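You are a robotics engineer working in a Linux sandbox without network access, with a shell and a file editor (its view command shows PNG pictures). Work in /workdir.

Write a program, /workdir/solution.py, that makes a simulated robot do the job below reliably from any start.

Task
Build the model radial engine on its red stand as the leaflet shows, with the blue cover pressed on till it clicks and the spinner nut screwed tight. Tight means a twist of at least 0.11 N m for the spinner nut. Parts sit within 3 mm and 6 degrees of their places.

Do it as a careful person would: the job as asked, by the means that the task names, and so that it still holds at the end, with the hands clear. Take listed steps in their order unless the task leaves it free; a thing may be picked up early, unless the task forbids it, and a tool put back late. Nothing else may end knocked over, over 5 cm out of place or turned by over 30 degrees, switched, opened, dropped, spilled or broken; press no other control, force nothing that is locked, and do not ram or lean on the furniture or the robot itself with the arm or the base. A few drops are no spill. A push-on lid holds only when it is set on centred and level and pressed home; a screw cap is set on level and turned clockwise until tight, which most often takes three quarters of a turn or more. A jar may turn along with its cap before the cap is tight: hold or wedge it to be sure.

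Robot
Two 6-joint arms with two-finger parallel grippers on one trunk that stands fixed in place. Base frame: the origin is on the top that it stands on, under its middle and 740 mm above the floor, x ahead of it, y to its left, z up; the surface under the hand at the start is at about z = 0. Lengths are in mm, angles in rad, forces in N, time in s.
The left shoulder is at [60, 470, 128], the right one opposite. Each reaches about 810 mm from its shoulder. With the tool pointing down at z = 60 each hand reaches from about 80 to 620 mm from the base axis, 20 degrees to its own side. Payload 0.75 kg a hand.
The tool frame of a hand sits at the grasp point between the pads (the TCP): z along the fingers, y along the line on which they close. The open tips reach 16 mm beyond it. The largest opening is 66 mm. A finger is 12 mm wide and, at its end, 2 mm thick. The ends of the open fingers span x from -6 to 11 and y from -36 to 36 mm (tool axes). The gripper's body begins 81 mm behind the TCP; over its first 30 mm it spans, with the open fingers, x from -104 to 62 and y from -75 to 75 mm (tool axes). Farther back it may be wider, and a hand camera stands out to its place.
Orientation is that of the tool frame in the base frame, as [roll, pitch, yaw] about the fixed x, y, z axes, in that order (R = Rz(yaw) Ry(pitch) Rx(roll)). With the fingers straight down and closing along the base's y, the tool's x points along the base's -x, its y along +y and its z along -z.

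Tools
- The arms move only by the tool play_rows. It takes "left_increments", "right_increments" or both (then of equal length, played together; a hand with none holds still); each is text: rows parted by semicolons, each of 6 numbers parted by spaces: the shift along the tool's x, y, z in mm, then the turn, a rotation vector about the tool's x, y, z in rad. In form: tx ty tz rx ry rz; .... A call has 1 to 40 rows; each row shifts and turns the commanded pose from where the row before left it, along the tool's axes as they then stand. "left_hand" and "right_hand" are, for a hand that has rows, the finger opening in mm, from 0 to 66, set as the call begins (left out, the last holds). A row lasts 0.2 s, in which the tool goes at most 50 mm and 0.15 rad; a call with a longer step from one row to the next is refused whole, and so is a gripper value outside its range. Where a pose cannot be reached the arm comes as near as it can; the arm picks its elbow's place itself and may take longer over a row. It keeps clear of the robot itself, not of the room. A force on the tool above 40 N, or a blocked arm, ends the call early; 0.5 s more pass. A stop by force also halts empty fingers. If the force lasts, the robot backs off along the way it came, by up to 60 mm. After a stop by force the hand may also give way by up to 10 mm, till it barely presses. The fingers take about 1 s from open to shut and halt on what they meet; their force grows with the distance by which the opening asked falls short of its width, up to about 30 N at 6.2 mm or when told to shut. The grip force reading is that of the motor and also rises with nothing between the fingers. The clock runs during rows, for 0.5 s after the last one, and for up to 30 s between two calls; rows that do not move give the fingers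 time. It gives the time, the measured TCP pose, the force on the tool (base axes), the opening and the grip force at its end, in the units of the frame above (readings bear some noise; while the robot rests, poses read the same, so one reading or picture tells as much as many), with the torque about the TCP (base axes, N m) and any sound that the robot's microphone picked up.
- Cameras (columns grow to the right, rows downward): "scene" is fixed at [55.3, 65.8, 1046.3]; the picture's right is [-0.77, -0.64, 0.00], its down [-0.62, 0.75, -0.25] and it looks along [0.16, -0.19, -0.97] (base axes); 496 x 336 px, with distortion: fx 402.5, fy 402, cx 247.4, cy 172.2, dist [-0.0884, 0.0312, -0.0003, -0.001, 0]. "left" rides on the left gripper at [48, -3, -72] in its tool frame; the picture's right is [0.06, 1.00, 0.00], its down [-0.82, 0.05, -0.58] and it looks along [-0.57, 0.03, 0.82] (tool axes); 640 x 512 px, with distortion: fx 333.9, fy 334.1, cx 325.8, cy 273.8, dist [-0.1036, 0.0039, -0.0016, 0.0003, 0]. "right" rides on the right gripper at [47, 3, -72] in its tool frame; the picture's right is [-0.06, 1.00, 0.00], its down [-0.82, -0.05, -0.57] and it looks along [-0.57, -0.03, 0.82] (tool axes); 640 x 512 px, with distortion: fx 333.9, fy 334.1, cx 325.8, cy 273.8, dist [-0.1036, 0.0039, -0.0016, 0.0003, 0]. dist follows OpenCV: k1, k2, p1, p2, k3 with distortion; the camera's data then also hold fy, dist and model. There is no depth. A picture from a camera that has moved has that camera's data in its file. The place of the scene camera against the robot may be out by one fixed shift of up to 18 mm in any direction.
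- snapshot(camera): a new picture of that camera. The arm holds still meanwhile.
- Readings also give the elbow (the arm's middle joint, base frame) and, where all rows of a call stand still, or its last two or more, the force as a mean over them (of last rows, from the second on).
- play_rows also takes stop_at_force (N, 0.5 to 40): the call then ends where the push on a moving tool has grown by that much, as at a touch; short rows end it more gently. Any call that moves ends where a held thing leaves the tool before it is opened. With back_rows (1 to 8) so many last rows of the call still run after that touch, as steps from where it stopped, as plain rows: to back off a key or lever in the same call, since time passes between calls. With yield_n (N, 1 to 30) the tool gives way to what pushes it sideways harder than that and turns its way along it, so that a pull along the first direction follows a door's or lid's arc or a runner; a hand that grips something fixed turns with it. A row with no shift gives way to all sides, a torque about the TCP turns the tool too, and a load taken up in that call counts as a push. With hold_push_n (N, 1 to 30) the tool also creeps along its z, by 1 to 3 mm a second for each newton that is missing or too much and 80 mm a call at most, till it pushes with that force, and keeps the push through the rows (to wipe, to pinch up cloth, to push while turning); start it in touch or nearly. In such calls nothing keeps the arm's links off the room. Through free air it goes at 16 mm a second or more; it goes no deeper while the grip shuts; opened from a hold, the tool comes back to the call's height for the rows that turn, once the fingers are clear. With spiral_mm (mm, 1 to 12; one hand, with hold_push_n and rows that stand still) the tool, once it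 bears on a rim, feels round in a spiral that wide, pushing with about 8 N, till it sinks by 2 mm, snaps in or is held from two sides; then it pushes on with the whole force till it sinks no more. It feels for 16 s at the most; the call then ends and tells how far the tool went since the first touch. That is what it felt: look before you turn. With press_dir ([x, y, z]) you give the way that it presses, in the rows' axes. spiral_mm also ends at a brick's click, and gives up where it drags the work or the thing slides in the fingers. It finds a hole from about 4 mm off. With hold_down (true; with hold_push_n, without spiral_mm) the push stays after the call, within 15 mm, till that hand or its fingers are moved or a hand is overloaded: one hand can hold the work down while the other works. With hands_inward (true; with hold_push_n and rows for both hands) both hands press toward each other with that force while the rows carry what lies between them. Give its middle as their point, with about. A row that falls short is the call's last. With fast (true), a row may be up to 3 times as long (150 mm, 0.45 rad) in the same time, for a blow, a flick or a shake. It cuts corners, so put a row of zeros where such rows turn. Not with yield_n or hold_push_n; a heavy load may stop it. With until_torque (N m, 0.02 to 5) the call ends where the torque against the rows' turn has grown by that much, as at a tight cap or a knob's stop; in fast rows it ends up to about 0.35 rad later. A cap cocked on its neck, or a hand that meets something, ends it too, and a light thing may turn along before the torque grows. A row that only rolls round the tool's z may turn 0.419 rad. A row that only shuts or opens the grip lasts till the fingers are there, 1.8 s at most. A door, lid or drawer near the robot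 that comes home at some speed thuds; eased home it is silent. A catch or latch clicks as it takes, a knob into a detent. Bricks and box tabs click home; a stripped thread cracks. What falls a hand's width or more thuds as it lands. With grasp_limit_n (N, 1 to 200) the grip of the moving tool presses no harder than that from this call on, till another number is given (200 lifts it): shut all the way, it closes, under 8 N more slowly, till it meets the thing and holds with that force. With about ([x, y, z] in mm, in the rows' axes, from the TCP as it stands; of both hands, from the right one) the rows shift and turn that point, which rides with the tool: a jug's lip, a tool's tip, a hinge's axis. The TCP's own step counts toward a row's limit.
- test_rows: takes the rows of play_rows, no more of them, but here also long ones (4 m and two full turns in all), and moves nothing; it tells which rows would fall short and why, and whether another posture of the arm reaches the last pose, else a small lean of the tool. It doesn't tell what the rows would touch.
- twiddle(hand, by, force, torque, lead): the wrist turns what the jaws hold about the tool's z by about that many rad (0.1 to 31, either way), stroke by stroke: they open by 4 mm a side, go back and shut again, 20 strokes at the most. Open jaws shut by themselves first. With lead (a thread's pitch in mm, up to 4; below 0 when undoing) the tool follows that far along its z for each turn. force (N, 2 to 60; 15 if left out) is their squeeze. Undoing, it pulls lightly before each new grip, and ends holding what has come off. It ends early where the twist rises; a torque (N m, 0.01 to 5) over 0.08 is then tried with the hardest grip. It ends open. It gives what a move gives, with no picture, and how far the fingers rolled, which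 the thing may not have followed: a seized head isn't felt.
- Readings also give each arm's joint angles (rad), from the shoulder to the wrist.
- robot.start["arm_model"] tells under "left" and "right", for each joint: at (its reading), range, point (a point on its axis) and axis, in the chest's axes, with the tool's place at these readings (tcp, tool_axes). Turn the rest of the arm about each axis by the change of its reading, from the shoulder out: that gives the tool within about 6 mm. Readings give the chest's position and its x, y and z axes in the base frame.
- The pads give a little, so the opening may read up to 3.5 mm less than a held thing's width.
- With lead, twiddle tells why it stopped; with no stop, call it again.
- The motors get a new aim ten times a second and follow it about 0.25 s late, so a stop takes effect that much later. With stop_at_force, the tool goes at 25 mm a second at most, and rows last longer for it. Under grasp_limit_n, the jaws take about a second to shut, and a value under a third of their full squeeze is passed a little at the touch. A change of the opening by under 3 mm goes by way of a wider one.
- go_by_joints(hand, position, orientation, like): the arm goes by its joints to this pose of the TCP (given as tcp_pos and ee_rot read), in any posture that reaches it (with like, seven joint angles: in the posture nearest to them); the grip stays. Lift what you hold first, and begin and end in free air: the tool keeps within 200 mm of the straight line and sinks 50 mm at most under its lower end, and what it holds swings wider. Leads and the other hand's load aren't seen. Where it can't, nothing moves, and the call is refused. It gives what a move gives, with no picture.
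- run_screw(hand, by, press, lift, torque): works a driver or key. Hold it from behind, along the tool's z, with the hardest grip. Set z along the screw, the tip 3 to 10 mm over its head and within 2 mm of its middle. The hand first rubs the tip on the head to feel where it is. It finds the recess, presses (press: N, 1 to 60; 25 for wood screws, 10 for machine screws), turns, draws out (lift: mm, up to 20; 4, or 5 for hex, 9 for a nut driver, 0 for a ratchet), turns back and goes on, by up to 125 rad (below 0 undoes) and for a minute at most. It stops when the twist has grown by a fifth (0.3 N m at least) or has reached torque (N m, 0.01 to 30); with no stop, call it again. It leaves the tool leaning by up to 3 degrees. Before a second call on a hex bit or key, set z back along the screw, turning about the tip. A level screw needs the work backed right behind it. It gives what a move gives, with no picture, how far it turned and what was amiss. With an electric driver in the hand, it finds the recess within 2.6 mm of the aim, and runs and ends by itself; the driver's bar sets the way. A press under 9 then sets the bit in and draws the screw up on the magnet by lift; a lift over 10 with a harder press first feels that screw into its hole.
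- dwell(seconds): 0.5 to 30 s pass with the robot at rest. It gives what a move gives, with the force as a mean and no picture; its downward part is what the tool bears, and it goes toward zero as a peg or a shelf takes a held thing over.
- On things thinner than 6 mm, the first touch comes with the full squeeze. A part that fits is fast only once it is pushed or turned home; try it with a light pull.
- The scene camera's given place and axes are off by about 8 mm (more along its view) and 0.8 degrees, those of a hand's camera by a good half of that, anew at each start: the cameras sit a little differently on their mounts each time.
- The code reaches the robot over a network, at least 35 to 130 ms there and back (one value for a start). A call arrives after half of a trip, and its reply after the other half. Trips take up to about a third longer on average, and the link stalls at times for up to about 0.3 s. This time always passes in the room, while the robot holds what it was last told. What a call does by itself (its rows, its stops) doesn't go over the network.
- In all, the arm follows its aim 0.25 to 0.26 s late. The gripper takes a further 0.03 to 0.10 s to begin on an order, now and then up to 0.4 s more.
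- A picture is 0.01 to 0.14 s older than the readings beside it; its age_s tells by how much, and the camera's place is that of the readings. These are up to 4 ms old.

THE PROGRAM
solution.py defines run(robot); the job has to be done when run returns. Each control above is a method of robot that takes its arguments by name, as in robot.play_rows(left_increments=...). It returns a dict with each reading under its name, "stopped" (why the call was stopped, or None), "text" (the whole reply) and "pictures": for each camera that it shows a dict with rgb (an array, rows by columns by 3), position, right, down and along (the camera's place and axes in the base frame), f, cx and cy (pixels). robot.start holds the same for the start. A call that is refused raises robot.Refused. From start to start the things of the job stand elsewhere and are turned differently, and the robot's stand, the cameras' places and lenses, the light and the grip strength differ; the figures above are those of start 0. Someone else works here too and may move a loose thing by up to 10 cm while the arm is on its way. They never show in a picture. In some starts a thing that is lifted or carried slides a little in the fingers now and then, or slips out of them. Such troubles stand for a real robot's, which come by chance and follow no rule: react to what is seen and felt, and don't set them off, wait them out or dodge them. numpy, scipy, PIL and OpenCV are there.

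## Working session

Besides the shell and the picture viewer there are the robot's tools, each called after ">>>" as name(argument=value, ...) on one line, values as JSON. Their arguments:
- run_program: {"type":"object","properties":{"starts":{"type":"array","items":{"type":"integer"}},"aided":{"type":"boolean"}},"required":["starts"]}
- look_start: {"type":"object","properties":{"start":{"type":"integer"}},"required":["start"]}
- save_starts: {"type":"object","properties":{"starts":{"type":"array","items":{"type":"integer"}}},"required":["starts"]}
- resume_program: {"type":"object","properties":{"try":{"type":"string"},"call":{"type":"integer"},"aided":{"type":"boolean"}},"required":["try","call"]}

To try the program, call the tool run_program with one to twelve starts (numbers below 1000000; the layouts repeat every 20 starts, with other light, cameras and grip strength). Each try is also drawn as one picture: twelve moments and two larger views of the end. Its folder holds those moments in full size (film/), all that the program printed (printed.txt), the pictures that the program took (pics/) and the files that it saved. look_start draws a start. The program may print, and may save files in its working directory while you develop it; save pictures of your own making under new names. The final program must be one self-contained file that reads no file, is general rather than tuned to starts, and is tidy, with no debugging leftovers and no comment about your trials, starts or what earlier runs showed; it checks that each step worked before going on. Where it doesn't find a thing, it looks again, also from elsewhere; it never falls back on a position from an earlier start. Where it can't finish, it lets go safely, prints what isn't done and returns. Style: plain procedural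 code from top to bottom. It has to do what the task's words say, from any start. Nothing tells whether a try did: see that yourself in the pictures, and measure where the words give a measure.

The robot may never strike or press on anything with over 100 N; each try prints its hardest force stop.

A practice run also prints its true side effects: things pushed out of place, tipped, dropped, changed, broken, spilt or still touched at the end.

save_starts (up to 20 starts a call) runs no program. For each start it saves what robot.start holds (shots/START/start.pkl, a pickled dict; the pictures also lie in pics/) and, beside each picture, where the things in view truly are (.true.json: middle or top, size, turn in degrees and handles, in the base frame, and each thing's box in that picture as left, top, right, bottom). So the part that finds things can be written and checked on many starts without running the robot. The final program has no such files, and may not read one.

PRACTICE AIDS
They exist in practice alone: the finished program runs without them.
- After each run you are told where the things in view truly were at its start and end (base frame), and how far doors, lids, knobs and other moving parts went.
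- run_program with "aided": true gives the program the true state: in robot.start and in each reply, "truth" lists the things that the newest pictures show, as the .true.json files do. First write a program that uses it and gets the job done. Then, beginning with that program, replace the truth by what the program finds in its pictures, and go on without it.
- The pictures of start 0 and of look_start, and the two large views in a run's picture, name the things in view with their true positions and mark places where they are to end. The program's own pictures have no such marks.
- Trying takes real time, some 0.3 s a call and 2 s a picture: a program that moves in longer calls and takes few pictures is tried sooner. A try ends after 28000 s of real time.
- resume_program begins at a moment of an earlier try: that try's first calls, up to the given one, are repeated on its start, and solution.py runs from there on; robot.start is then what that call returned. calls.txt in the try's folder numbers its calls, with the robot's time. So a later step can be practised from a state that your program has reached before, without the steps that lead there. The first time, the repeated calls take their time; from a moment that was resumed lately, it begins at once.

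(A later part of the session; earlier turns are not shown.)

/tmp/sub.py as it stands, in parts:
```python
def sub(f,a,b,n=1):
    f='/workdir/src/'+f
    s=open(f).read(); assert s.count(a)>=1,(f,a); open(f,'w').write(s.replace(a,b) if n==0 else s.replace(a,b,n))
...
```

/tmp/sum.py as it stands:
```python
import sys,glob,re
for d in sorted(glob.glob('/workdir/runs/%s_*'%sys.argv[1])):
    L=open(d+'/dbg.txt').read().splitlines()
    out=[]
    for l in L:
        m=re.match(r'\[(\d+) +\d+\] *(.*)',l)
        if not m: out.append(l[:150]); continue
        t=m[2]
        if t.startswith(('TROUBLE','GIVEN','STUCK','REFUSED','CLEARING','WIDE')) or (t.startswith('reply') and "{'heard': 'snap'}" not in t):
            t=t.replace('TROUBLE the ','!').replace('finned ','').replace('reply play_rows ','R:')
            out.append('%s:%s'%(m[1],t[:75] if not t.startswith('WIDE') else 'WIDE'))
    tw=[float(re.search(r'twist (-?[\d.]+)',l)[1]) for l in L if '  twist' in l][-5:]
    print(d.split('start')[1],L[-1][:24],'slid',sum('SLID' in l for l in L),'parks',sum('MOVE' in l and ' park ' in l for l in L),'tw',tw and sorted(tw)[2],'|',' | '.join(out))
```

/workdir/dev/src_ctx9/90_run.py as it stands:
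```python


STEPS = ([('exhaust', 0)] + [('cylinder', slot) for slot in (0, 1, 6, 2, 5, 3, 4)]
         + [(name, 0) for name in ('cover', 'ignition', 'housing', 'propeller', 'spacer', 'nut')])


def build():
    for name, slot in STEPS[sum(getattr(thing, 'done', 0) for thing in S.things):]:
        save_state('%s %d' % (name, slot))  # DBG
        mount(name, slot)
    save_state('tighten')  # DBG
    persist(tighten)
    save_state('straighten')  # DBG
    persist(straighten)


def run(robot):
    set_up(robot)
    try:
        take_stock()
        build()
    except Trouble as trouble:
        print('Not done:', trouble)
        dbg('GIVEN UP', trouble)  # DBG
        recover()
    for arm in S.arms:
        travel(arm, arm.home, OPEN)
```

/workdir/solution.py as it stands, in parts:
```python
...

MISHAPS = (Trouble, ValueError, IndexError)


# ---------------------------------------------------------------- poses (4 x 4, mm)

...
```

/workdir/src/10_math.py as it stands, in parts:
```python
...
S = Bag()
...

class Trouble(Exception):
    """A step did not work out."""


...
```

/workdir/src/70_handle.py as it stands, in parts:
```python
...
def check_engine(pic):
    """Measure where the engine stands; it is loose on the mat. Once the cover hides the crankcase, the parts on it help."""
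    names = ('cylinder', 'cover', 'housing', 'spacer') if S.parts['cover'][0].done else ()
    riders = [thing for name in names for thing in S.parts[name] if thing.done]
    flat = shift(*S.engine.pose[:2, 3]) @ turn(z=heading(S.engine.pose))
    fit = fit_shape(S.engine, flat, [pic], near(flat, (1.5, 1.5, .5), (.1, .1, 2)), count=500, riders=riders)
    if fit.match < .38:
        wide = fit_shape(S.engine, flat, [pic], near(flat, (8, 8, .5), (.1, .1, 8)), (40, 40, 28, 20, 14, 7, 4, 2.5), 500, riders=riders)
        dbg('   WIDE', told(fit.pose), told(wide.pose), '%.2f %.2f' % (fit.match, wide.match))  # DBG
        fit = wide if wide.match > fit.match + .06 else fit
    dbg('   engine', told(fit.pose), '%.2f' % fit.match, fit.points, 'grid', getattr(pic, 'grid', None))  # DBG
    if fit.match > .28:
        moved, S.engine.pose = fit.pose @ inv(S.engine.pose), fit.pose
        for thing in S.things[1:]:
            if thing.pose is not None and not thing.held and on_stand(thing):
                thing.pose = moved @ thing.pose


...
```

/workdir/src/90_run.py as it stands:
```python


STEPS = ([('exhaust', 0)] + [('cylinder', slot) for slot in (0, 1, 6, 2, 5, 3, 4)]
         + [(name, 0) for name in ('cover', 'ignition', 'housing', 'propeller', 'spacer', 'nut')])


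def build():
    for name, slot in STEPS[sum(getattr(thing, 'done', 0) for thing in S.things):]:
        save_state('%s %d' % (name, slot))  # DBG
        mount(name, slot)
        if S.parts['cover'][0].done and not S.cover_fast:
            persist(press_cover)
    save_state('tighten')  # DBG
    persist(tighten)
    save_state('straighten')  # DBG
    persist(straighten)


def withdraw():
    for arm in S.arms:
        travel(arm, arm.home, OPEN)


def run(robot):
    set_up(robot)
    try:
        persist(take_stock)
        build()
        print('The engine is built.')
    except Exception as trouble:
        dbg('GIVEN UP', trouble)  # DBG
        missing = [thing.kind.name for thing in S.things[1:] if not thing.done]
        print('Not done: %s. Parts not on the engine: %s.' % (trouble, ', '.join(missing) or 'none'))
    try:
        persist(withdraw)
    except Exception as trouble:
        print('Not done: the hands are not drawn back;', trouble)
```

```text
    ~~~~~~~~~~~~^^^^^
  File "solution.py", line 1631, in check_engine
    names = ('cylinder', 'cover', 'housing', 'spacer') * S.parts['cover'][0].done
            ~~~~~~~~~~~~~~~~~~~~~~~~~~~~~~~~~~~~~~~~~~~^~~~~~~~~~~~~~~~~~~~~~~~~~
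TypeError: can't multiply sequence by non-int of type 'numpy.bool'

start 133: the program crashed; ended at 611 s after 347 calls; force stops 0; side effects: re ignition is still touched; picture: runs/029_start133/film.png
truly, at the start (base frame, mm): exhaust ring middle [401.0, -246.0, 23.0], turned -90.0 degrees; finned cylinder middle [326.0, 166.0, 25.0], turned -174.0 degrees; finned cylinder middle [157.0, 51.0, 14.0], turned -49.0 degrees; finned cylinder middle [169.0, 126.0, 14.0], turned -10.0 degrees; finned cylinder middle [359.0, 278.0, 14.0], turned 34.0 degrees; finned cylinder middle [237.0, 245.0, 20.0], turned 129.0 degrees; finned cylinder middle [486.0, 250.0, 14.0], turned -178.0 degrees; finned cylinder middle [240.0, 50.0, 25.0], turned 123.0 degrees; ignition ring middle [289.0, -282.0, 23.0], turned -90.0 degrees; gear housing middle [231.0, -109.0, 20.0], turned 113.0 degrees; wooden propeller middle [165.0, -183.0, 6.0], turned 97.0 degrees; hub spacer middle [223.0, -178.0, 22.0], turned -90.0 degrees; blue cover middle [371.0, 96.0, 23.0], turned -76.0 degrees; spinner nut middle [223.0, -234.0, 30.0], turned -90.0 degrees; crankcase middle [373.0, -50.0, 73.0], turned -90.0 degrees; engine project board middle [335.0, -50.0, 13.0], turned -90.0 degrees
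truly, at the end (base frame, mm): exhaust ring middle [373.0, -50.0, 38.0], turned 33.0 degrees; finned cylinder middle [407.0, -8.0, 59.0], turned 51.0 degrees; finned cylinder middle [427.0, -50.0, 59.0], turned 0.0 degrees; finned cylinder middle [361.0, -102.0, 59.0], turned -103.0 degrees; finned cylinder middle [325.0, -27.0, 59.0], turned 154.0 degrees; finned cylinder middle [325.0, -73.0, 59.0], turned -154.0 degrees; finned cylinder middle [361.0, 2.0, 59.0], turned 103.0 degrees; finned cylinder middle [407.0, -92.0, 59.0], turned -51.0 degrees; ignition ring middle [372.0, -50.0, 151.0], turned -151.0 degrees; gear housing middle [231.0, -109.0, 20.0], turned 113.0 degrees; wooden propeller middle [165.0, -183.0, 6.0], turned 97.0 degrees; hub spacer middle [223.0, -178.0, 22.0], turned -90.0 degrees; blue cover middle [373.0, -50.0, 77.0], turned 106.0 degrees; spinner nut middle [223.0, -234.0, 30.0], turned -90.0 degrees; crankcase middle [373.0, -50.0, 73.0], turned -90.0 degrees; engine project board middle [335.0, -50.0, 13.0], turned -90.0 degrees
Traceback (most recent call last):
  File "solution.py", line 2234, in run
    try: _run(robot)
         ~~~~^^^^^^^
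  File "solution.py", line 2155, in run
    build()
    ~~~~~^^
  File "solution.py", line 2137, in build
    mount(name, slot)
    ~~~~~^^^^^^^^^^^^
  File "solution.py", line 1929, in mount
    persist(bring, name, slot, tries=8)
    ~~~~~~~^^^^^^^^^^^^^^^^^^^^^^^^^^^^
  File "solution.py", line 1889, in persist
    return step(*args)
  File "solution.py", line 1923, in bring
    return insert(move.arm, move.goal)
  File "solution.py", line 1804, in insert
    sight(arm, goal)
    ~~~~~^^^^^^^^^^^
  File "solution.py", line 1755, in sight
    check_engine(pic)
    ~~~~~~~~~~~~^^^^^
  File "solution.py", line 1631, in check_engine
    names = ('cylinder', 'cover', 'housing', 'spacer') * S.parts['cover'][0].done
            ~~~~~~~~~~~~~~~~~~~~~~~~~~~~~~~~~~~~~~~~~~~^~~~~~~~~~~~~~~~~~~~~~~~~~
TypeError: can't multiply sequence by non-int of type 'numpy.bool'

start 134: the program crashed; ended at 694 s after 382 calls; force stops 0; side effects: re ignition is still touched; picture: runs/029_start134/film.png
truly, at the start (base frame, mm): exhaust ring middle [351.0, -246.0, 23.0], turned -90.0 degrees; finned cylinder middle [272.0, 179.0, 25.0], turned 120.0 degrees; finned cylinder middle [413.0, 129.0, 25.0], turned 112.0 degrees; finned cylinder middle [451.0, 216.0, 14.0], turned 92.0 degrees; finned cylinder middle [118.0, 150.0, 14.0], turned 113.0 degrees; finned cylinder middle [396.0, 275.0, 14.0], turned 97.0 degrees; finned cylinder middle [290.0, 269.0, 14.0], turned 11.0 degrees; finned cylinder middle [398.0, 65.0, 25.0], turned -172.0 degrees; ignition ring middle [239.0, -282.0, 23.0], turned -90.0 degrees; gear housing middle [122.0, -244.0, 9.0], turned 54.0 degrees; wooden propeller middle [181.0, -2.0, 24.0], turned -90.0 degrees; hub spacer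 middle [173.0, -178.0, 22.0], turned -90.0 degrees; blue cover middle [287.0, -374.0, 10.0], turned -119.0 degrees; spinner nut middle [173.0, -234.0, 30.0], turned -90.0 degrees; crankcase middle [323.0, -50.0, 73.0], turned -90.0 degrees; engine project board middle [285.0, -50.0, 13.0], turned -90.0 degrees
truly, at the end (base frame, mm): exhaust ring middle [323.0, -50.0, 38.0], turned 30.0 degrees; finned cylinder middle [275.0, -73.0, 59.0], turned -154.0 degrees; finned cylinder middle [311.0, -102.0, 59.0], turned -103.0 degrees; finned cylinder middle [275.0, -27.0, 59.0], turned 154.0 degrees; finned cylinder middle [357.0, -92.0, 59.0], turned -51.0 degrees; finned cylinder middle [311.0, 2.0, 59.0], turned 103.0 degrees; finned cylinder middle [377.0, -50.0, 59.0], turned 0.0 degrees; finned cylinder middle [357.0, -8.0, 59.0], turned 51.0 degrees; ignition ring middle [321.0, -50.0, 150.0], turned -130.0 degrees; gear housing middle [122.0, -244.0, 9.0], turned 54.0 degrees; wooden propeller middle [181.0, -2.0, 24.0], turned -90.0 degrees; hub spacer middle [173.0, -178.0, 22.0], turned -90.0 degrees; blue cover middle [323.0, -50.0, 77.0], turned -31.0 degrees; spinner nut middle [173.0, -234.0, 30.0], turned -90.0 degrees; crankcase middle [323.0, -50.0, 73.0], turned -90.0 degrees; engine project board middle [285.0, -50.0, 13.0], turned -90.0 degrees
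Traceback (most recent call last):
  File "solution.py", line 2234, in run
    try: _run(robot)
         ~~~~^^^^^^^
  File "solution.py", line 2155, in run
    build()
    ~~~~~^^
  File "solution.py", line 2137, in build
    mount(name, slot)
    ~~~~~^^^^^^^^^^^^
  File "solution.py", line 1929, in mount
    persist(bring, name, slot, tries=8)
    ~~~~~~~^^^^^^^^^^^^^^^^^^^^^^^^^^^^
  File "solution.py", line 1889, in persist
    return step(*args)
  File "solution.py", line 1923, in bring
    return insert(move.arm, move.goal)
  File "solution.py", line 1804, in insert
    sight(arm, goal)
    ~~~~~^^^^^^^^^^^
  File "solution.py", line 1755, in sight
    check_engine(pic)
    ~~~~~~~~~~~~^^^^^
  File "solution.py", line 1631, in check_engine
    names = ('cylinder', 'cover', 'housing', 'spacer') * S.parts['cover'][0].done
            ~~~~~~~~~~~~~~~~~~~~~~~~~~~~~~~~~~~~~~~~~~~^~~~~~~~~~~~~~~~~~~~~~~~~~
TypeError: can't multiply sequence by non-int of type 'numpy.bool'

start 135: the program crashed; ended at 661 s after 396 calls; force stops 0; side effects: re ignition is still touched; re ignition does not stay where it was left; picture: runs/029_start135/film.png
truly, at the start (base frame, mm): exhaust ring middle [401.0, -146.0, 23.0], turned -90.0 degrees; finned cylinder middle [237.0, 346.0, 18.0], turned 61.0 degrees; finned cylinder middle [487.0, 353.0, 14.0], turned -156.0 degrees; finned cylinder middle [171.0, 79.0, 14.0], turned -64.0 degrees; finned cylinder middle [358.0, 369.0, 14.0], turned -161.0 degrees; finned cylinder middle [329.0, 155.0, 25.0], turned 156.0 degrees; finned cylinder middle [171.0, 165.0, 14.0], turned -109.0 degrees; finned cylinder middle [193.0, 347.0, 20.0], turned 112.0 degrees; ignition ring middle [289.0, -182.0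, 23.0], turned -90.0 degrees; gear housing middle [186.0, -247.0, 9.0], turned -4.0 degrees; wooden propeller middle [231.0, 98.0, 24.0], turned -90.0 degrees; hub spacer middle [223.0, -78.0, 22.0], turned -90.0 degrees; blue cover middle [293.0, -86.0, 28.0], turned -90.0 degrees; spinner nut middle [223.0, -134.0, 30.0], turned -90.0 degrees; crankcase middle [373.0, 50.0, 73.0], turned -90.0 degrees; engine project board middle [335.0, 50.0, 13.0], turned -90.0 degrees
truly, at the end (base frame, mm): exhaust ring middle [373.0, 50.0, 38.0], turned 90.0 degrees; finned cylinder middle [325.0, 27.0, 59.0], turned -154.0 degrees; finned cylinder middle [361.0, 102.0, 59.0], turned 103.0 degrees; finned cylinder middle [407.0, 8.0, 59.0], turned -51.0 degrees; finned cylinder middle [427.0, 50.0, 59.0], turned 0.0 degrees; finned cylinder middle [406.0, 92.0, 59.0], turned 51.0 degrees; finned cylinder middle [361.0, -2.0, 59.0], turned -103.0 degrees; finned cylinder middle [325.0, 73.0, 59.0], turned 154.0 degrees; ignition ring middle [374.0, 49.0, 151.0], turned -115.0 degrees; gear housing middle [186.0, -247.0, 9.0], turned -4.0 degrees; wooden propeller middle [231.0, 98.0, 24.0], turned -90.0 degrees; hub spacer middle [223.0, -78.0, 22.0], turned -90.0 degrees; blue cover middle [373.0, 50.0, 77.0], turned -74.0 degrees; spinner nut middle [223.0, -134.0, 30.0], turned -90.0 degrees; crankcase middle [373.0, 50.0, 73.0], turned -90.0 degrees; engine project board middle [335.0, 50.0, 13.0], turned -90.0 degrees
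Traceback (most recent call last):
  File "solution.py", line 2234, in run
    try: _run(robot)
         ~~~~^^^^^^^
  File "solution.py", line 2155, in run
    build()
    ~~~~~^^
  File "solution.py", line 2137, in build
    mount(name, slot)
    ~~~~~^^^^^^^^^^^^
  File "solution.py", line 1929, in mount
    persist(bring, name, slot, tries=8)
    ~~~~~~~^^^^^^^^^^^^^^^^^^^^^^^^^^^^
  File "solution.py", line 1889, in persist
    return step(*args)
  File "solution.py", line 1923, in bring
    return insert(move.arm, move.goal)
  File "solution.py", line 1804, in insert
    sight(arm, goal)
    ~~~~~^^^^^^^^^^^
  File "solution.py", line 1755, in sight
    check_engine(pic)
    ~~~~~~~~~~~~^^^^^
  File "solution.py", line 1631, in check_engine
    names = ('cylinder', 'cover', 'housing', 'spacer') * S.parts['cover'][0].done
            ~~~~~~~~~~~~~~~~~~~~~~~~~~~~~~~~~~~~~~~~~~~^~~~~~~~~~~~~~~~~~~~~~~~~~
TypeError: can't multiply sequence by non-int of type 'numpy.bool'

start 137: the program crashed; ended at 648 s after 415 calls; force stops 0; side effects: re ignition is still touched; picture: runs/029_start137/film.png
truly, at the start (base frame, mm): exhaust ring middle [401.0, -246.0, 23.0], turned -90.0 degrees; finned cylinder middle [357.0, 283.0, 14.0], turned -107.0 degrees; finned cylinder middle [472.0, 272.0, 14.0], turned -25.0 degrees; finned cylinder middle [342.0, 206.0, 25.0], turned -4.0 degrees; finned cylinder middle [157.0, 211.0, 14.0], turned -33.0 degrees; finned cylinder middle [365.0, 91.0, 25.0], turned 59.0 degrees; finned cylinder middle [416.0, 199.0, 25.0], turned 141.0 degrees; finned cylinder middle [299.0, 103.0, 25.0], turned -90.0 degrees; ignition ring middle [289.0, -282.0, 23.0], turned -90.0 degrees; gear housing middle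 [133.0, -298.0, 9.0], turned 15.0 degrees; wooden propeller middle [231.0, -2.0, 24.0], turned -90.0 degrees; hub spacer middle [223.0, -178.0, 22.0], turned -90.0 degrees; blue cover middle [322.0, -360.0, 16.0], turned 96.0 degrees; spinner nut middle [223.0, -234.0, 30.0], turned -90.0 degrees; crankcase middle [373.0, -50.0, 73.0], turned -90.0 degrees; engine project board middle [335.0, -50.0, 13.0], turned -90.0 degrees
truly, at the end (base frame, mm): exhaust ring middle [373.0, -50.0, 38.0], turned -92.0 degrees; finned cylinder middle [407.0, -8.0, 59.0], turned 51.0 degrees; finned cylinder middle [362.0, -102.0, 59.0], turned -103.0 degrees; finned cylinder middle [325.0, -27.0, 59.0], turned 154.0 degrees; finned cylinder middle [361.0, 3.0, 59.0], turned 103.0 degrees; finned cylinder middle [427.0, -49.0, 59.0], turned 0.0 degrees; finned cylinder middle [325.0, -73.0, 59.0], turned -154.0 degrees; finned cylinder middle [407.0, -91.0, 59.0], turned -51.0 degrees; ignition ring middle [373.0, -50.0, 149.0], turned -101.0 degrees; gear housing middle [133.0, -298.0, 9.0], turned 15.0 degrees; wooden propeller middle [231.0, -2.0, 24.0], turned -90.0 degrees; hub spacer middle [223.0, -178.0, 22.0], turned -90.0 degrees; blue cover middle [373.0, -50.0, 77.0], turned -22.0 degrees; spinner nut middle [223.0, -234.0, 30.0], turned -90.0 degrees; crankcase middle [373.0, -50.0, 73.0], turned -90.0 degrees; engine project board middle [335.0, -50.0, 13.0], turned -90.0 degrees
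Traceback (most recent call last):
  File "solution.py", line 2234, in run
    try: _run(robot)
         ~~~~^^^^^^^
  File "solution.py", line 2155, in run
    build()
    ~~~~~^^
  File "solution.py", line 2137, in build
    mount(name, slot)
    ~~~~~^^^^^^^^^^^^
  File "solution.py", line 1929, in mount
    persist(bring, name, slot, tries=8)
    ~~~~~~~^^^^^^^^^^^^^^^^^^^^^^^^^^^^
  File "solution.py", line 1889, in persist
    return step(*args)
  File "solution.py", line 1923, in bring
    return insert(move.arm, move.goal)
  File "solution.py", line 1804, in insert
    sight(arm, goal)
    ~~~~~^^^^^^^^^^^
  File "solution.py", line 1755, in sight
    check_engine(pic)
    ~~~~~~~~~~~~^^^^^
  File "solution.py", line 1631, in check_engine
    names = ('cylinder', 'cover', 'housing', 'spacer') * S.parts['cover'][0].done
            ~~~~~~~~~~~~~~~~~~~~~~~~~~~~~~~~~~~~~~~~~~~^~~~~~~~~~~~~~~~~~~~~~~~~~
TypeError: can't multiply sequence by non-int of type 'numpy.bool'

start 139: the program crashed; ended at 611 s after 379 calls; force stops 0; side effects: re ignition is still touched; picture: runs/029_start139/film.png
truly, at the start (base frame, mm): exhaust ring middle [401.0, -146.0, 23.0], turned -90.0 degrees; finned cylinder middle [462.0, 254.0, 25.0], turned 88.0 degrees; finned cylinder middle [269.0, 372.0, 14.0], turned -33.0 degrees; finned cylinder middle [273.0, 275.0, 25.0], turned -149.0 degrees; finned cylinder middle [367.0, 180.0, 25.0], turned 133.0 degrees; finned cylinder middle [144.0, 200.0, 14.0], turned 161.0 degrees; finned cylinder middle [474.0, 358.0, 14.0], turned -57.0 degrees; finned cylinder middle [260.0, 184.0, 25.0], turned -47.0 degrees; ignition ring middle [289.0, -182.0, 23.0], turned -90.0 degrees; gear housing middle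 [143.0, -144.0, 9.0], turned -71.0 degrees; wooden propeller middle [302.0, -244.0, 6.0], turned -1.0 degrees; hub spacer middle [223.0, -78.0, 22.0], turned -90.0 degrees; blue cover middle [166.0, 26.0, 16.0], turned 20.0 degrees; spinner nut middle [223.0, -134.0, 30.0], turned -90.0 degrees; crankcase middle [373.0, 50.0, 73.0], turned -90.0 degrees; engine project board middle [335.0, 50.0, 13.0], turned -90.0 degrees
truly, at the end (base frame, mm): exhaust ring middle [373.0, 50.0, 38.0], turned -87.0 degrees; finned cylinder middle [325.0, 73.0, 59.0], turned 154.0 degrees; finned cylinder middle [361.0, 102.0, 59.0], turned 103.0 degrees; finned cylinder middle [427.0, 50.0, 59.0], turned 0.0 degrees; finned cylinder middle [325.0, 26.0, 59.0], turned -154.0 degrees; finned cylinder middle [361.0, -2.0, 59.0], turned -103.0 degrees; finned cylinder middle [406.0, 8.0, 59.0], turned -51.0 degrees; finned cylinder middle [407.0, 92.0, 59.0], turned 51.0 degrees; ignition ring middle [374.0, 49.0, 148.0], turned -82.0 degrees; gear housing middle [143.0, -144.0, 9.0], turned -71.0 degrees; wooden propeller middle [302.0, -244.0, 6.0], turned -1.0 degrees; hub spacer middle [223.0, -78.0, 22.0], turned -90.0 degrees; blue cover middle [373.0, 50.0, 77.0], turned 165.0 degrees; spinner nut middle [223.0, -134.0, 30.0], turned -90.0 degrees; crankcase middle [373.0, 50.0, 73.0], turned -90.0 degrees; engine project board middle [335.0, 50.0, 13.0], turned -90.0 degrees
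Traceback (most recent call last):
  File "solution.py", line 2234, in run
    try: _run(robot)
         ~~~~^^^^^^^
  File "solution.py", line 2155, in run
    build()
    ~~~~~^^
  File "solution.py", line 2137, in build
    mount(name, slot)
    ~~~~~^^^^^^^^^^^^
  File "solution.py", line 1929, in mount
    persist(bring, name, slot, tries=8)
    ~~~~~~~^^^^^^^^^^^^^^^^^^^^^^^^^^^^
  File "solution.py", line 1889, in persist
    return step(*args)
  File "solution.py", line 1923, in bring
    return insert(move.arm, move.goal)
  File "solution.py", line 1804, in insert
    sight(arm, goal)
    ~~~~~^^^^^^^^^^^
  File "solution.py", line 1755, in sight
    check_engine(pic)
    ~~~~~~~~~~~~^^^^^
  File "solution.py", line 1631, in check_engine
    names = ('cylinder', 'cover', 'housing', 'spacer') * S.parts['cover'][0].done
            ~~~~~~~~~~~~~~~~~~~~~~~~~~~~~~~~~~~~~~~~~~~^~~~~~~~~~~~~~~~~~~~~~~~~~
TypeError: can't multiply sequence by non-int of type 'numpy.bool'
```

```bash
cd /workdir; python3 /tmp/sum.py 029
```

```text
126 [340  562] END cpu 67 slid 0 parks 0 tw [] | 63:WIDE | 321:R:None {'right hand out of reach, approached as far as the arm can': "row 1
127 [420  706] END cpu 76 slid 1 parks 3 tw [] | 63:WIDE | 70:WIDE | 76:WIDE
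128 [363  606] END cpu 62 slid 1 parks 0 tw [] | 59:WIDE | 69:WIDE
129 [373  594] END cpu 64 slid 0 parks 0 tw [] | 65:WIDE | 70:WIDE | 252:R:None {'left hand out of reach, approached as far as the arm can': "row 5 
130 [336  566] END cpu 64 slid 1 parks 0 tw [] | 62:WIDE | 68:WIDE
131 [389  658] END cpu 71 slid 2 parks 2 tw [] | 63:WIDE
132 [395  662] END cpu 68 slid 1 parks 1 tw [] | 66:WIDE | 72:WIDE
133 [347  611] END cpu 66 slid 1 parks 0 tw [] | 64:WIDE | 70:WIDE
134 [382  694] END cpu 70 slid 3 parks 1 tw [] | 70:WIDE | 190:STUCK [ 0.14 -0.8   7.11]
135 [396  661] END cpu 72 slid 5 parks 3 tw [] | 63:WIDE | 69:WIDE
137 [415  648] END cpu 73 slid 1 parks 2 tw [] | 66:WIDE | 99:STUCK [-2.26 -0.08  4.47] | 103:STUCK [-1.27  0.28  4.77] | 107:STUCK [-1.72  0.52  4.61] | 176:STUCK [-0.35 -0.13  3.62]
139 [379  611] END cpu 68 slid 2 parks 0 tw [] | 68:WIDE | 301:STUCK [-0.2  -0.41  4.06] | 305:STUCK [-0.33 -0.01  3.35]
```

```bash
cd /workdir; cat > /tmp/e.py <<'E'
exec(open('/tmp/sub.py').read())
sub('70_handle.py',"""    names = ('cylinder', 'cover', 'housing', 'spacer') * S.parts['cover'][0].done
""","""    names = ('cylinder', 'cover', 'housing', 'spacer') if S.parts['cover'][0].done else ()
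""")
sub('10_math.py','''

MISHAPS = (Trouble, ValueError, IndexError)
''','')
sub('70_handle.py','MISHAPS','Exception',0)
sub('90_run.py','MISHAPS','Exception',0)
E
python3 /tmp/e.py; sed -n 14,26p src/10_math.py; grep -h WIDE runs/029*/dbg.txt | cut -c1-130 | head -8; sed -n '/STATE cylinder 0/,/STATE cylinder 1/p' runs/029_start137/dbg.txt | cut -c1-190 | grep -v engine; grep -h "out of reach" runs/029*/dbg.txt | cut -c1-330
```

```text
S = Bag()
RANDOM = np.random.default_rng(0)


class Trouble(Exception):
    """A step did not work out."""


class Refusal(Trouble):
    """The robot did not take a call."""


# ---------------------------------------------------------------- poses (4 x 4, mm)
[63  110]    WIDE (0.2 0.5 0.2 | -0.0 0.1 -0.4) (0.2 0.5 0.3 | -0.0 0.1 -0.4) 0.38 0.37
[63  122]    WIDE (0.0 0.6 0.4 | 0.0 0.0 -0.2) (0.0 0.6 0.5 | 0.0 0.0 -0.2) 0.28 0.28
[70  129]    WIDE (0.1 0.4 0.3 | -0.0 -0.0 -0.5) (0.1 0.5 0.3 | -0.0 -0.0 -0.5) 0.30 0.30
[76  137]    WIDE (0.4 0.2 0.4 | -0.1 -0.0 -0.3) (0.3 0.2 0.4 | -0.1 -0.0 -0.3) 0.36 0.36
[59  123]    WIDE (0.3 0.4 0.2 | -0.0 0.1 0.1) (0.3 0.4 0.1 | -0.0 0.1 0.1) 0.35 0.35
[69  135]    WIDE (1.2 -0.3 0.3 | -0.1 -0.1 -1.2) (1.2 -0.2 0.3 | -0.1 -0.0 -1.2) 0.31 0.31
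[65  126]    WIDE (0.2 0.5 0.4 | 0.0 0.1 0.1) (0.2 0.5 0.4 | 0.0 0.0 -0.0) 0.33 0.33
[70  132]    WIDE (0.2 0.5 0.4 | -0.0 0.0 -0.3) (0.2 0.5 0.4 | -0.0 0.1 -0.2) 0.33 0.32
[72  127] STATE cylinder 0 cpu 18
[72  127] MOVE right finned cylinder (-8.2 140.9 23.0 | 0.0 -0.0 58.9) seat 2.5 grip (-9.6 0.0 11.3 | 0.0 -24.0 0.0)
[75  138]    place finned cylinder (-8.7 140.0 23.6 | -0.6 0.5 58.7) moved (-0.5 -0.9 0.6 | -0.6 0.5 -0.1) 0.66 0.75 T:+1 +1 -1 z25 y59 t0 E0 0 0
[77  142]    at grip [-0.7   0.88  0.21]
[78  143]    shut 22.1 33.0
[82  148]    in hand  (-1.1 0.0 0.6 | 0.1 -0.9 0.2) 0.51 0.64 [0.41 0.42] w 22.1 T:+0 +1 -0 z54 y59 t0 E0 0 0
[85  154]    in hand  (-0.5 0.0 0.1 | 0.4 -0.2 -0.1) 0.62 0.85 [0.57 0.58] w 22.1 T:+2 -0 -1 z88 y0 t1 E0 0 0
[89  158]    unsettled [ 0.33  0.66  2.34  0.62 -0.04  0.19]
[94  162]    lined up 5 [-0.    0.07]
[94  162]    over gate [ 0.14  0.21 20.25]
[95  164]    by arm [-1.29  1.28 18.23]
[96  166]    by arm [-1.83  0.03 11.39]
[98  167]    in hand  (-0.1 0.0 -0.4 | -0.3 0.6 0.1) 0.58 0.57 [0.43 0.45] w 22.1 T:+2 +0 -1 z69 y0 t1 E0 0 0
[98  167]    gate 18.5 [-2.58  0.01 10.65]
[99  169]    STUCK [-2.26 -0.08  4.47]
[101  170]    in hand  (-0.4 0.0 -0.1 | 0.7 0.7 -0.8) 0.62 0.51 [0.44 0.47] w 22.1 T:+2 -0 -1 z62 y0 t1 E0 0 0
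[103  173]    STUCK [-1.27  0.28  4.77]
[105  174]    in hand  (-0.5 0.1 0.1 | 0.7 0.5 -0.4) 0.65 0.53 [0.47 0.5 ] w 22.1 T:+2 -0 -1 z63 y-1 t2 E0 0 0
[107  178]    STUCK [-1.72  0.52  4.61]
[107  178]    down [-1.72  0.52  4.61]
[112  183]    ON finned cylinder (-0.2 -0.2 -0.4 | 0.3 2.6 -0.7) 0.66 0.67 [0.54 0.25 0.53] T:+0 +0 -0 z59 y0 t2 E0 0 0
[112  183] STATE cylinder 1 cpu 26
[321  526]    reply play_rows None {'right hand out of reach, approached as far as the arm can': "row 1 (row 1: the arm can't take that pose from this posture; short by 0.0 mm and 0.052 rad)"}
[252  415]    reply play_rows None {'left hand out of reach, approached as far as the arm can': "row 5 (row 5: the arm would meet the robot's body; short by 4.0 mm and 0.0 rad)"}
```

```bash
cd /workdir; cat build.sh; wc -l src/*.py; ./build.sh; python3 -c "import ast;ast.parse(open('solution.py').read())"; wc solution.py
```

```text
#!/bin/bash
# build.sh main.py ... -> debug build with those files; build.sh final -> clean build
cd /workdir/src
if [ "$1" = final ]; then cat [0-9]*.py | grep -v '# DBG' > ../solution.py
else cat [0-9]*.py dbg.py "$@" > ../solution.py; fi
python3 -m py_compile ../solution.py && wc -l ../solution.py
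   158 src/10_math.py
   183 src/15_shapes.py
   217 src/20_motion.py
   124 src/25_world.py
   182 src/30_camera.py
   102 src/40_fit.py
   216 src/50_find.py
   192 src/55_survey.py
   230 src/60_plan.py
   322 src/70_handle.py
   163 src/75_nut.py
    35 src/80_start.py
    37 src/90_run.py
    78 src/dbg.py
  2239 total
2239 ../solution.py
  2239  14352 106440 solution.py
```

```bash
cd /workdir; cat src/90_run.py src/80_start.py src/75_nut.py
```

```text
STEPS = ([('exhaust', 0)] + [('cylinder', slot) for slot in (0, 1, 6, 2, 5, 3, 4)]
         + [(name, 0) for name in ('cover', 'ignition', 'housing', 'propeller', 'spacer', 'nut')])


def build():
    for name, slot in STEPS[sum(getattr(thing, 'done', 0) for thing in S.things):]:
        save_state('%s %d' % (name, slot))  # DBG
        mount(name, slot)
        if S.parts['cover'][0].done and not S.cover_fast:
            persist(press_cover)
    save_state('tighten')  # DBG
    persist(tighten)
    save_state('straighten')  # DBG
    persist(straighten)


def withdraw():
    for arm in S.arms:
        travel(arm, arm.home, OPEN)


def run(robot):
    set_up(robot)
    try:
        persist(take_stock)
        build()
        print('The engine is built.')
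    except Exception as trouble:
        dbg('GIVEN UP', trouble)  # DBG
        missing = [thing.kind.name for thing in S.things[1:] if not thing.done]
        print('Not done: %s. Parts not on the engine: %s.' % (trouble, ', '.join(missing) or 'none'))
    try:
        persist(withdraw)
    except Exception as trouble:
        print('Not done: the hands are not drawn back;', trouble)


# ---------------------------------------------------------------- the job

def lens_of(picture):
    K = np.array([[picture['f'], 0, picture['cx']], [0, picture.get('fy', picture['f']), picture['cy']], [0, 0, 1]], float)
    return Bag(K=K, dist=np.array(picture.get('dist', np.zeros(5)), float), size=np.shape(picture['rgb'])[:2])


def make_world():
    S.kinds = make_kinds()
    teach_handling(S.kinds)
    S.finger, S.body = make_hand()
    S.engine = Bag(kind=S.kinds.crankcase, pose=np.eye(4), held=False)
    S.parts = {name: [Bag(kind=kind, pose=None, last=None, held=False, done=False, parked=0, failed=[])
                      for _ in range(7 if name == 'cylinder' else 1)]
               for name, kind in vars(S.kinds).items() if hasattr(kind, 'seat')}
    S.things = [S.engine] + sum(S.parts.values(), [])


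def set_up(robot):
    S.robot, S.arms, S.cover_fast = robot, [], False
    make_world()
    for name, side in (('left', 1), ('right', -1)):
        picture = robot.start['pictures'][name]
        arm = Bag(name=name, side=side, shoulder=SHOULDER * [1, side, 1], drift=np.zeros(6), band=np.zeros((2, 6)),
                  sightings=[], tips=None, aim_known=False, grip=OPEN, load=None, lens=lens_of(picture),
                  given_mount=inv(read_pose(robot.start, name)) @ camera_pose(picture))
        set_model(arm, MODEL_GUESS)
        arm.home = inverse(arm, shift(250, 410 * side, 260) @ upright(-.3 * side))
        S.arms.append(arm)
    take_readings(robot.start)
    for arm in S.arms:
        arm.aim = arm.q
        steer(arm, arm.home)


# ---------------------------------------------------------------- tightening

NUT_HOME, PITCH = 127.3, 1.
NUT_WIDTH, NUT_OPENING, STROKE = 25.5, 37., 2.7
TIGHT, WRIST_DRAG = .11, .05  # N m
GRIP_POINT = np.array([0, 0, 13.])


def nearer_arm():
    return min(S.arms, key=lambda arm: norm((arm.shoulder - arm.stand - S.engine.pose[:3, 3])[:2]))


def round_shaft(arm, height, roll):
    """The tool pose with the fingertips round the shaft at this height: upright, or leaning as little as the arm needs."""
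    x, y = S.engine.pose[:2, 3]
    axis = np.cross(UP, unit((arm.shoulder - arm.stand - [x, y, 0]) * [1, 1, 0]))
    for lean in np.arange(0, 20, .25) * DEG:
        q = joints_for(arm, shift(x, y, height) @ turn(*axis * lean) @ upright() @ shift(z=-FINGERTIP[2]))
        if q[2] > .79:
            break
    return tool_at(arm, np.r_[q[:5], roll])


def press_cover():
    """Press the seated cover home with a fingertip on either side of its flange."""
    arm, flange = nearer_arm(), S.kinds.ignition.seat[2, 3]
    take_turn(arm)
    roll = joints_for(arm, S.engine.pose @ shift(z=flange) @ upright(np.pi / 2 * -arm.side) @ TIP)[5]
    travel(arm, joints_for(arm, round_shaft(arm, SHAFT_TOP + HOVER, roll)), 53)
    check_engine(look(arm))
    glide(arm, round_shaft(arm, flange + 16, roll), 6)
    settle(arm, round_shaft(arm, flange + 16, roll), 1.5, 4, 2 * DEG)
    plunge(arm, round_shaft(arm, flange, roll), FINGERTIP)
    snap_on(arm, FINGERTIP)
    glide(arm, round_shaft(arm, SHAFT_TOP + HOVER, roll), 6)
    if not S.cover_fast:
        raise Trouble('the blue cover does not click')


def roll_to(arm, angle):
    """Turn the last joint alone."""
    last = np.linspace(arm.aim[5], angle, int(abs(angle - arm.aim[5]) / .41) + 2)[1:]
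    return play(arm, [np.r_[arm.aim[:5], a] for a in last], rest=1)


def centre_on_nut(arm, height, roll):
    """Bring the open fingers round the shaft, their tips to this height."""
    settle(arm, round_shaft(arm, height, arm.q[5]), 3, 8, 3 * DEG, GRIP_POINT)
    roll_to(arm, roll)
    T = round_shaft(arm, height, roll)
    for _ in range(3):
        settle(arm, T, 2.5, 1.5, 1 * DEG, GRIP_POINT)
        line_up(arm, GRIP_POINT, apply(T, GRIP_POINT), .45)
        dbg('   centred', difference(tool_at(arm), T) / [1, 1, 1, DEG, DEG, DEG])  # DBG
        if norm(apply(tool_at(arm), GRIP_POINT) - apply(T, GRIP_POINT)) < 2.8:
            return
    raise Trouble('the fingers do not get round the nut')


def nut_height(arm):
    """The height of the nut's underside, from a picture."""
    nut = S.parts['nut'][0]
    for _ in range(2):
        pic = look(arm)
        check_engine(pic)
        fit = refit(nut, pic, (.4, .4, 3), (1, 1, 1))
        dbg('   nut', told(inv(S.engine.pose) @ fit.pose), '%.2f %.2f' % (fit.match, fit.colour), truth_near(nut.kind, fit.pose))  # DBG
        if fit.good:
            height = (inv(S.engine.pose) @ fit.pose)[2, 3]
            nut.pose = S.engine.pose @ shift(z=height)
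            return height
        roll_to(arm, -np.sign(arm.q[5]) * 1.2)
    nut.done = False
    lose(nut)
    raise Trouble('the nut is not on the shaft')


def spin_down(arm, high, low):
    """Run the nut down from one height to another with a light grip, in long strokes."""
    count = int((high - low) / PITCH * np.pi / STROKE) + 1
    roll = (high - low) / PITCH * np.pi / count
    for level in np.linspace(high, low, count + 1)[1:]:
        centre_on_nut(arm, level - .5, -roll)
        set_grip(arm, 0, 3, grasp_limit_n=6)
        if abs(arm.width - NUT_WIDTH) < 2:
            roll_to(arm, roll)
        dbg('   stroke', level, apply(tool_at(arm), GRIP_POINT), arm.width, arm.squeeze, arm.twist)  # DBG
        set_grip(arm, NUT_OPENING, 2)


def wrench(arm, height):
    """A short stroke with the full grip, pressing so that the stand stays. True if the nut has stood up to more than its twist."""
    centre_on_nut(arm, height + 1.5, -.8)
    set_grip(arm, 0, 4, grasp_limit_n=200)
    bear_down(arm, 4, GRIP_POINT)
    twists = [0.]
    while arm.aim[5] < .8 + .4 * (twists[-1] > .7 * TIGHT) and min(twists[-8:]) < .7 * TIGHT and abs(arm.width - NUT_WIDTH) < 2:
        if not roll_to(arm, arm.aim[5] + (.04 if twists[-1] > .7 * TIGHT else .12)):
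            break
        twists.append((arm.twist + STIFFNESS[5] * (arm.aim[5] - arm.q[5]) / 1000) / 2 - WRIST_DRAG)
        dbg('   twist %.2f' % twists[-1], arm.twist, apply(tool_at(arm), GRIP_POINT), arm.width, arm.squeeze, 'lag', (arm.q - arm.aim) * 1e3)  # DBG
    relax(arm)
    set_grip(arm, NUT_OPENING, 2)
    return np.median(twists[-5:]) > 1.15 * TIGHT


def tighten():
    """Long light strokes till the nut is nearly home, for they would drag the stand there; then short firm ones."""
    nut, arm = S.parts['nut'][0], nearer_arm()
    if not nut.done:
        mount('nut', 0)
    take_turn(arm)
    height = (inv(S.engine.pose) @ nut.pose)[2, 3]
    travel(arm, joints_for(arm, round_shaft(arm, SHAFT_TOP + HOVER, 0)), NUT_OPENING)
    nut_height(arm)
    glide(arm, round_shaft(arm, height + 22, 0), 6)
    centre_on_nut(arm, height + 22, 0)
    glide(arm, round_shaft(arm, height, 0), 4)
    if nut_height(arm) > nut.kind.seat[2, 3] - 1.3:
        spin_down(arm, nut.kind.seat[2, 3], NUT_HOME + .5)
    save_state('wrench')  # DBG
    for _ in range(16):
        height = nut_height(arm) - .7
        if height > NUT_HOME + 2.5:
            spin_down(arm, height, NUT_HOME + 1.3)
        elif wrench(arm, max(height, NUT_HOME)):
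            return glide(arm, round_shaft(arm, SHAFT_TOP + HOVER, arm.q[5]), 6)
    raise Trouble('the nut does not get tight')


def propeller_off(arm):
    """By what angle the propeller stands off its line in the leaflet, from a picture."""
    propeller, pic = S.parts['propeller'][0], look(arm)
    check_engine(pic)
    fit = refit(propeller, pic, (.6, .6, 1), (1, 1, 10))
    dbg('   propeller', told(inv(S.engine.pose) @ fit.pose), '%.2f %.2f' % (fit.match, fit.colour), truth_near(propeller.kind, fit.pose))  # DBG
    if not fit.good:
        raise Trouble('the propeller does not show on the shaft')
    propeller.pose = fit.pose
    return wrap(heading(fit.pose) - heading(S.engine.pose) - np.pi / 2, np.pi)


def straighten():
    """Push the propeller's nearer blade round to its line with the side of an open finger."""
    arm, propeller = nearer_arm(), S.parts['propeller'][0]

    def astride(angle, aside, height):
        return S.engine.pose @ turn(z=angle + arm.side * np.pi / 2) @ shift(90, aside, height) @ upright(np.pi) @ TIP

    for _ in range(4):
        travel(arm, joints_for(arm, astride(0, 0, 170)), OPEN)
        off = propeller_off(arm)
        if abs(off) < 2.5 * DEG:
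            return
        glide(arm, astride(off, 0, 135), 7)
        glide(arm, astride(off, 0, 106), 5)
        glide(arm, astride(off, -21 * np.sign(off) * .8, 106), 4)
        glide(arm, astride(0, -21.5 * np.sign(off), 106), 2.5, rest=2)
        glide(arm, astride(0, 0, 106), 5)
        glide(arm, astride(0, 0, 170), 7)
    raise Trouble('the propeller does not stand as in the leaflet')
```

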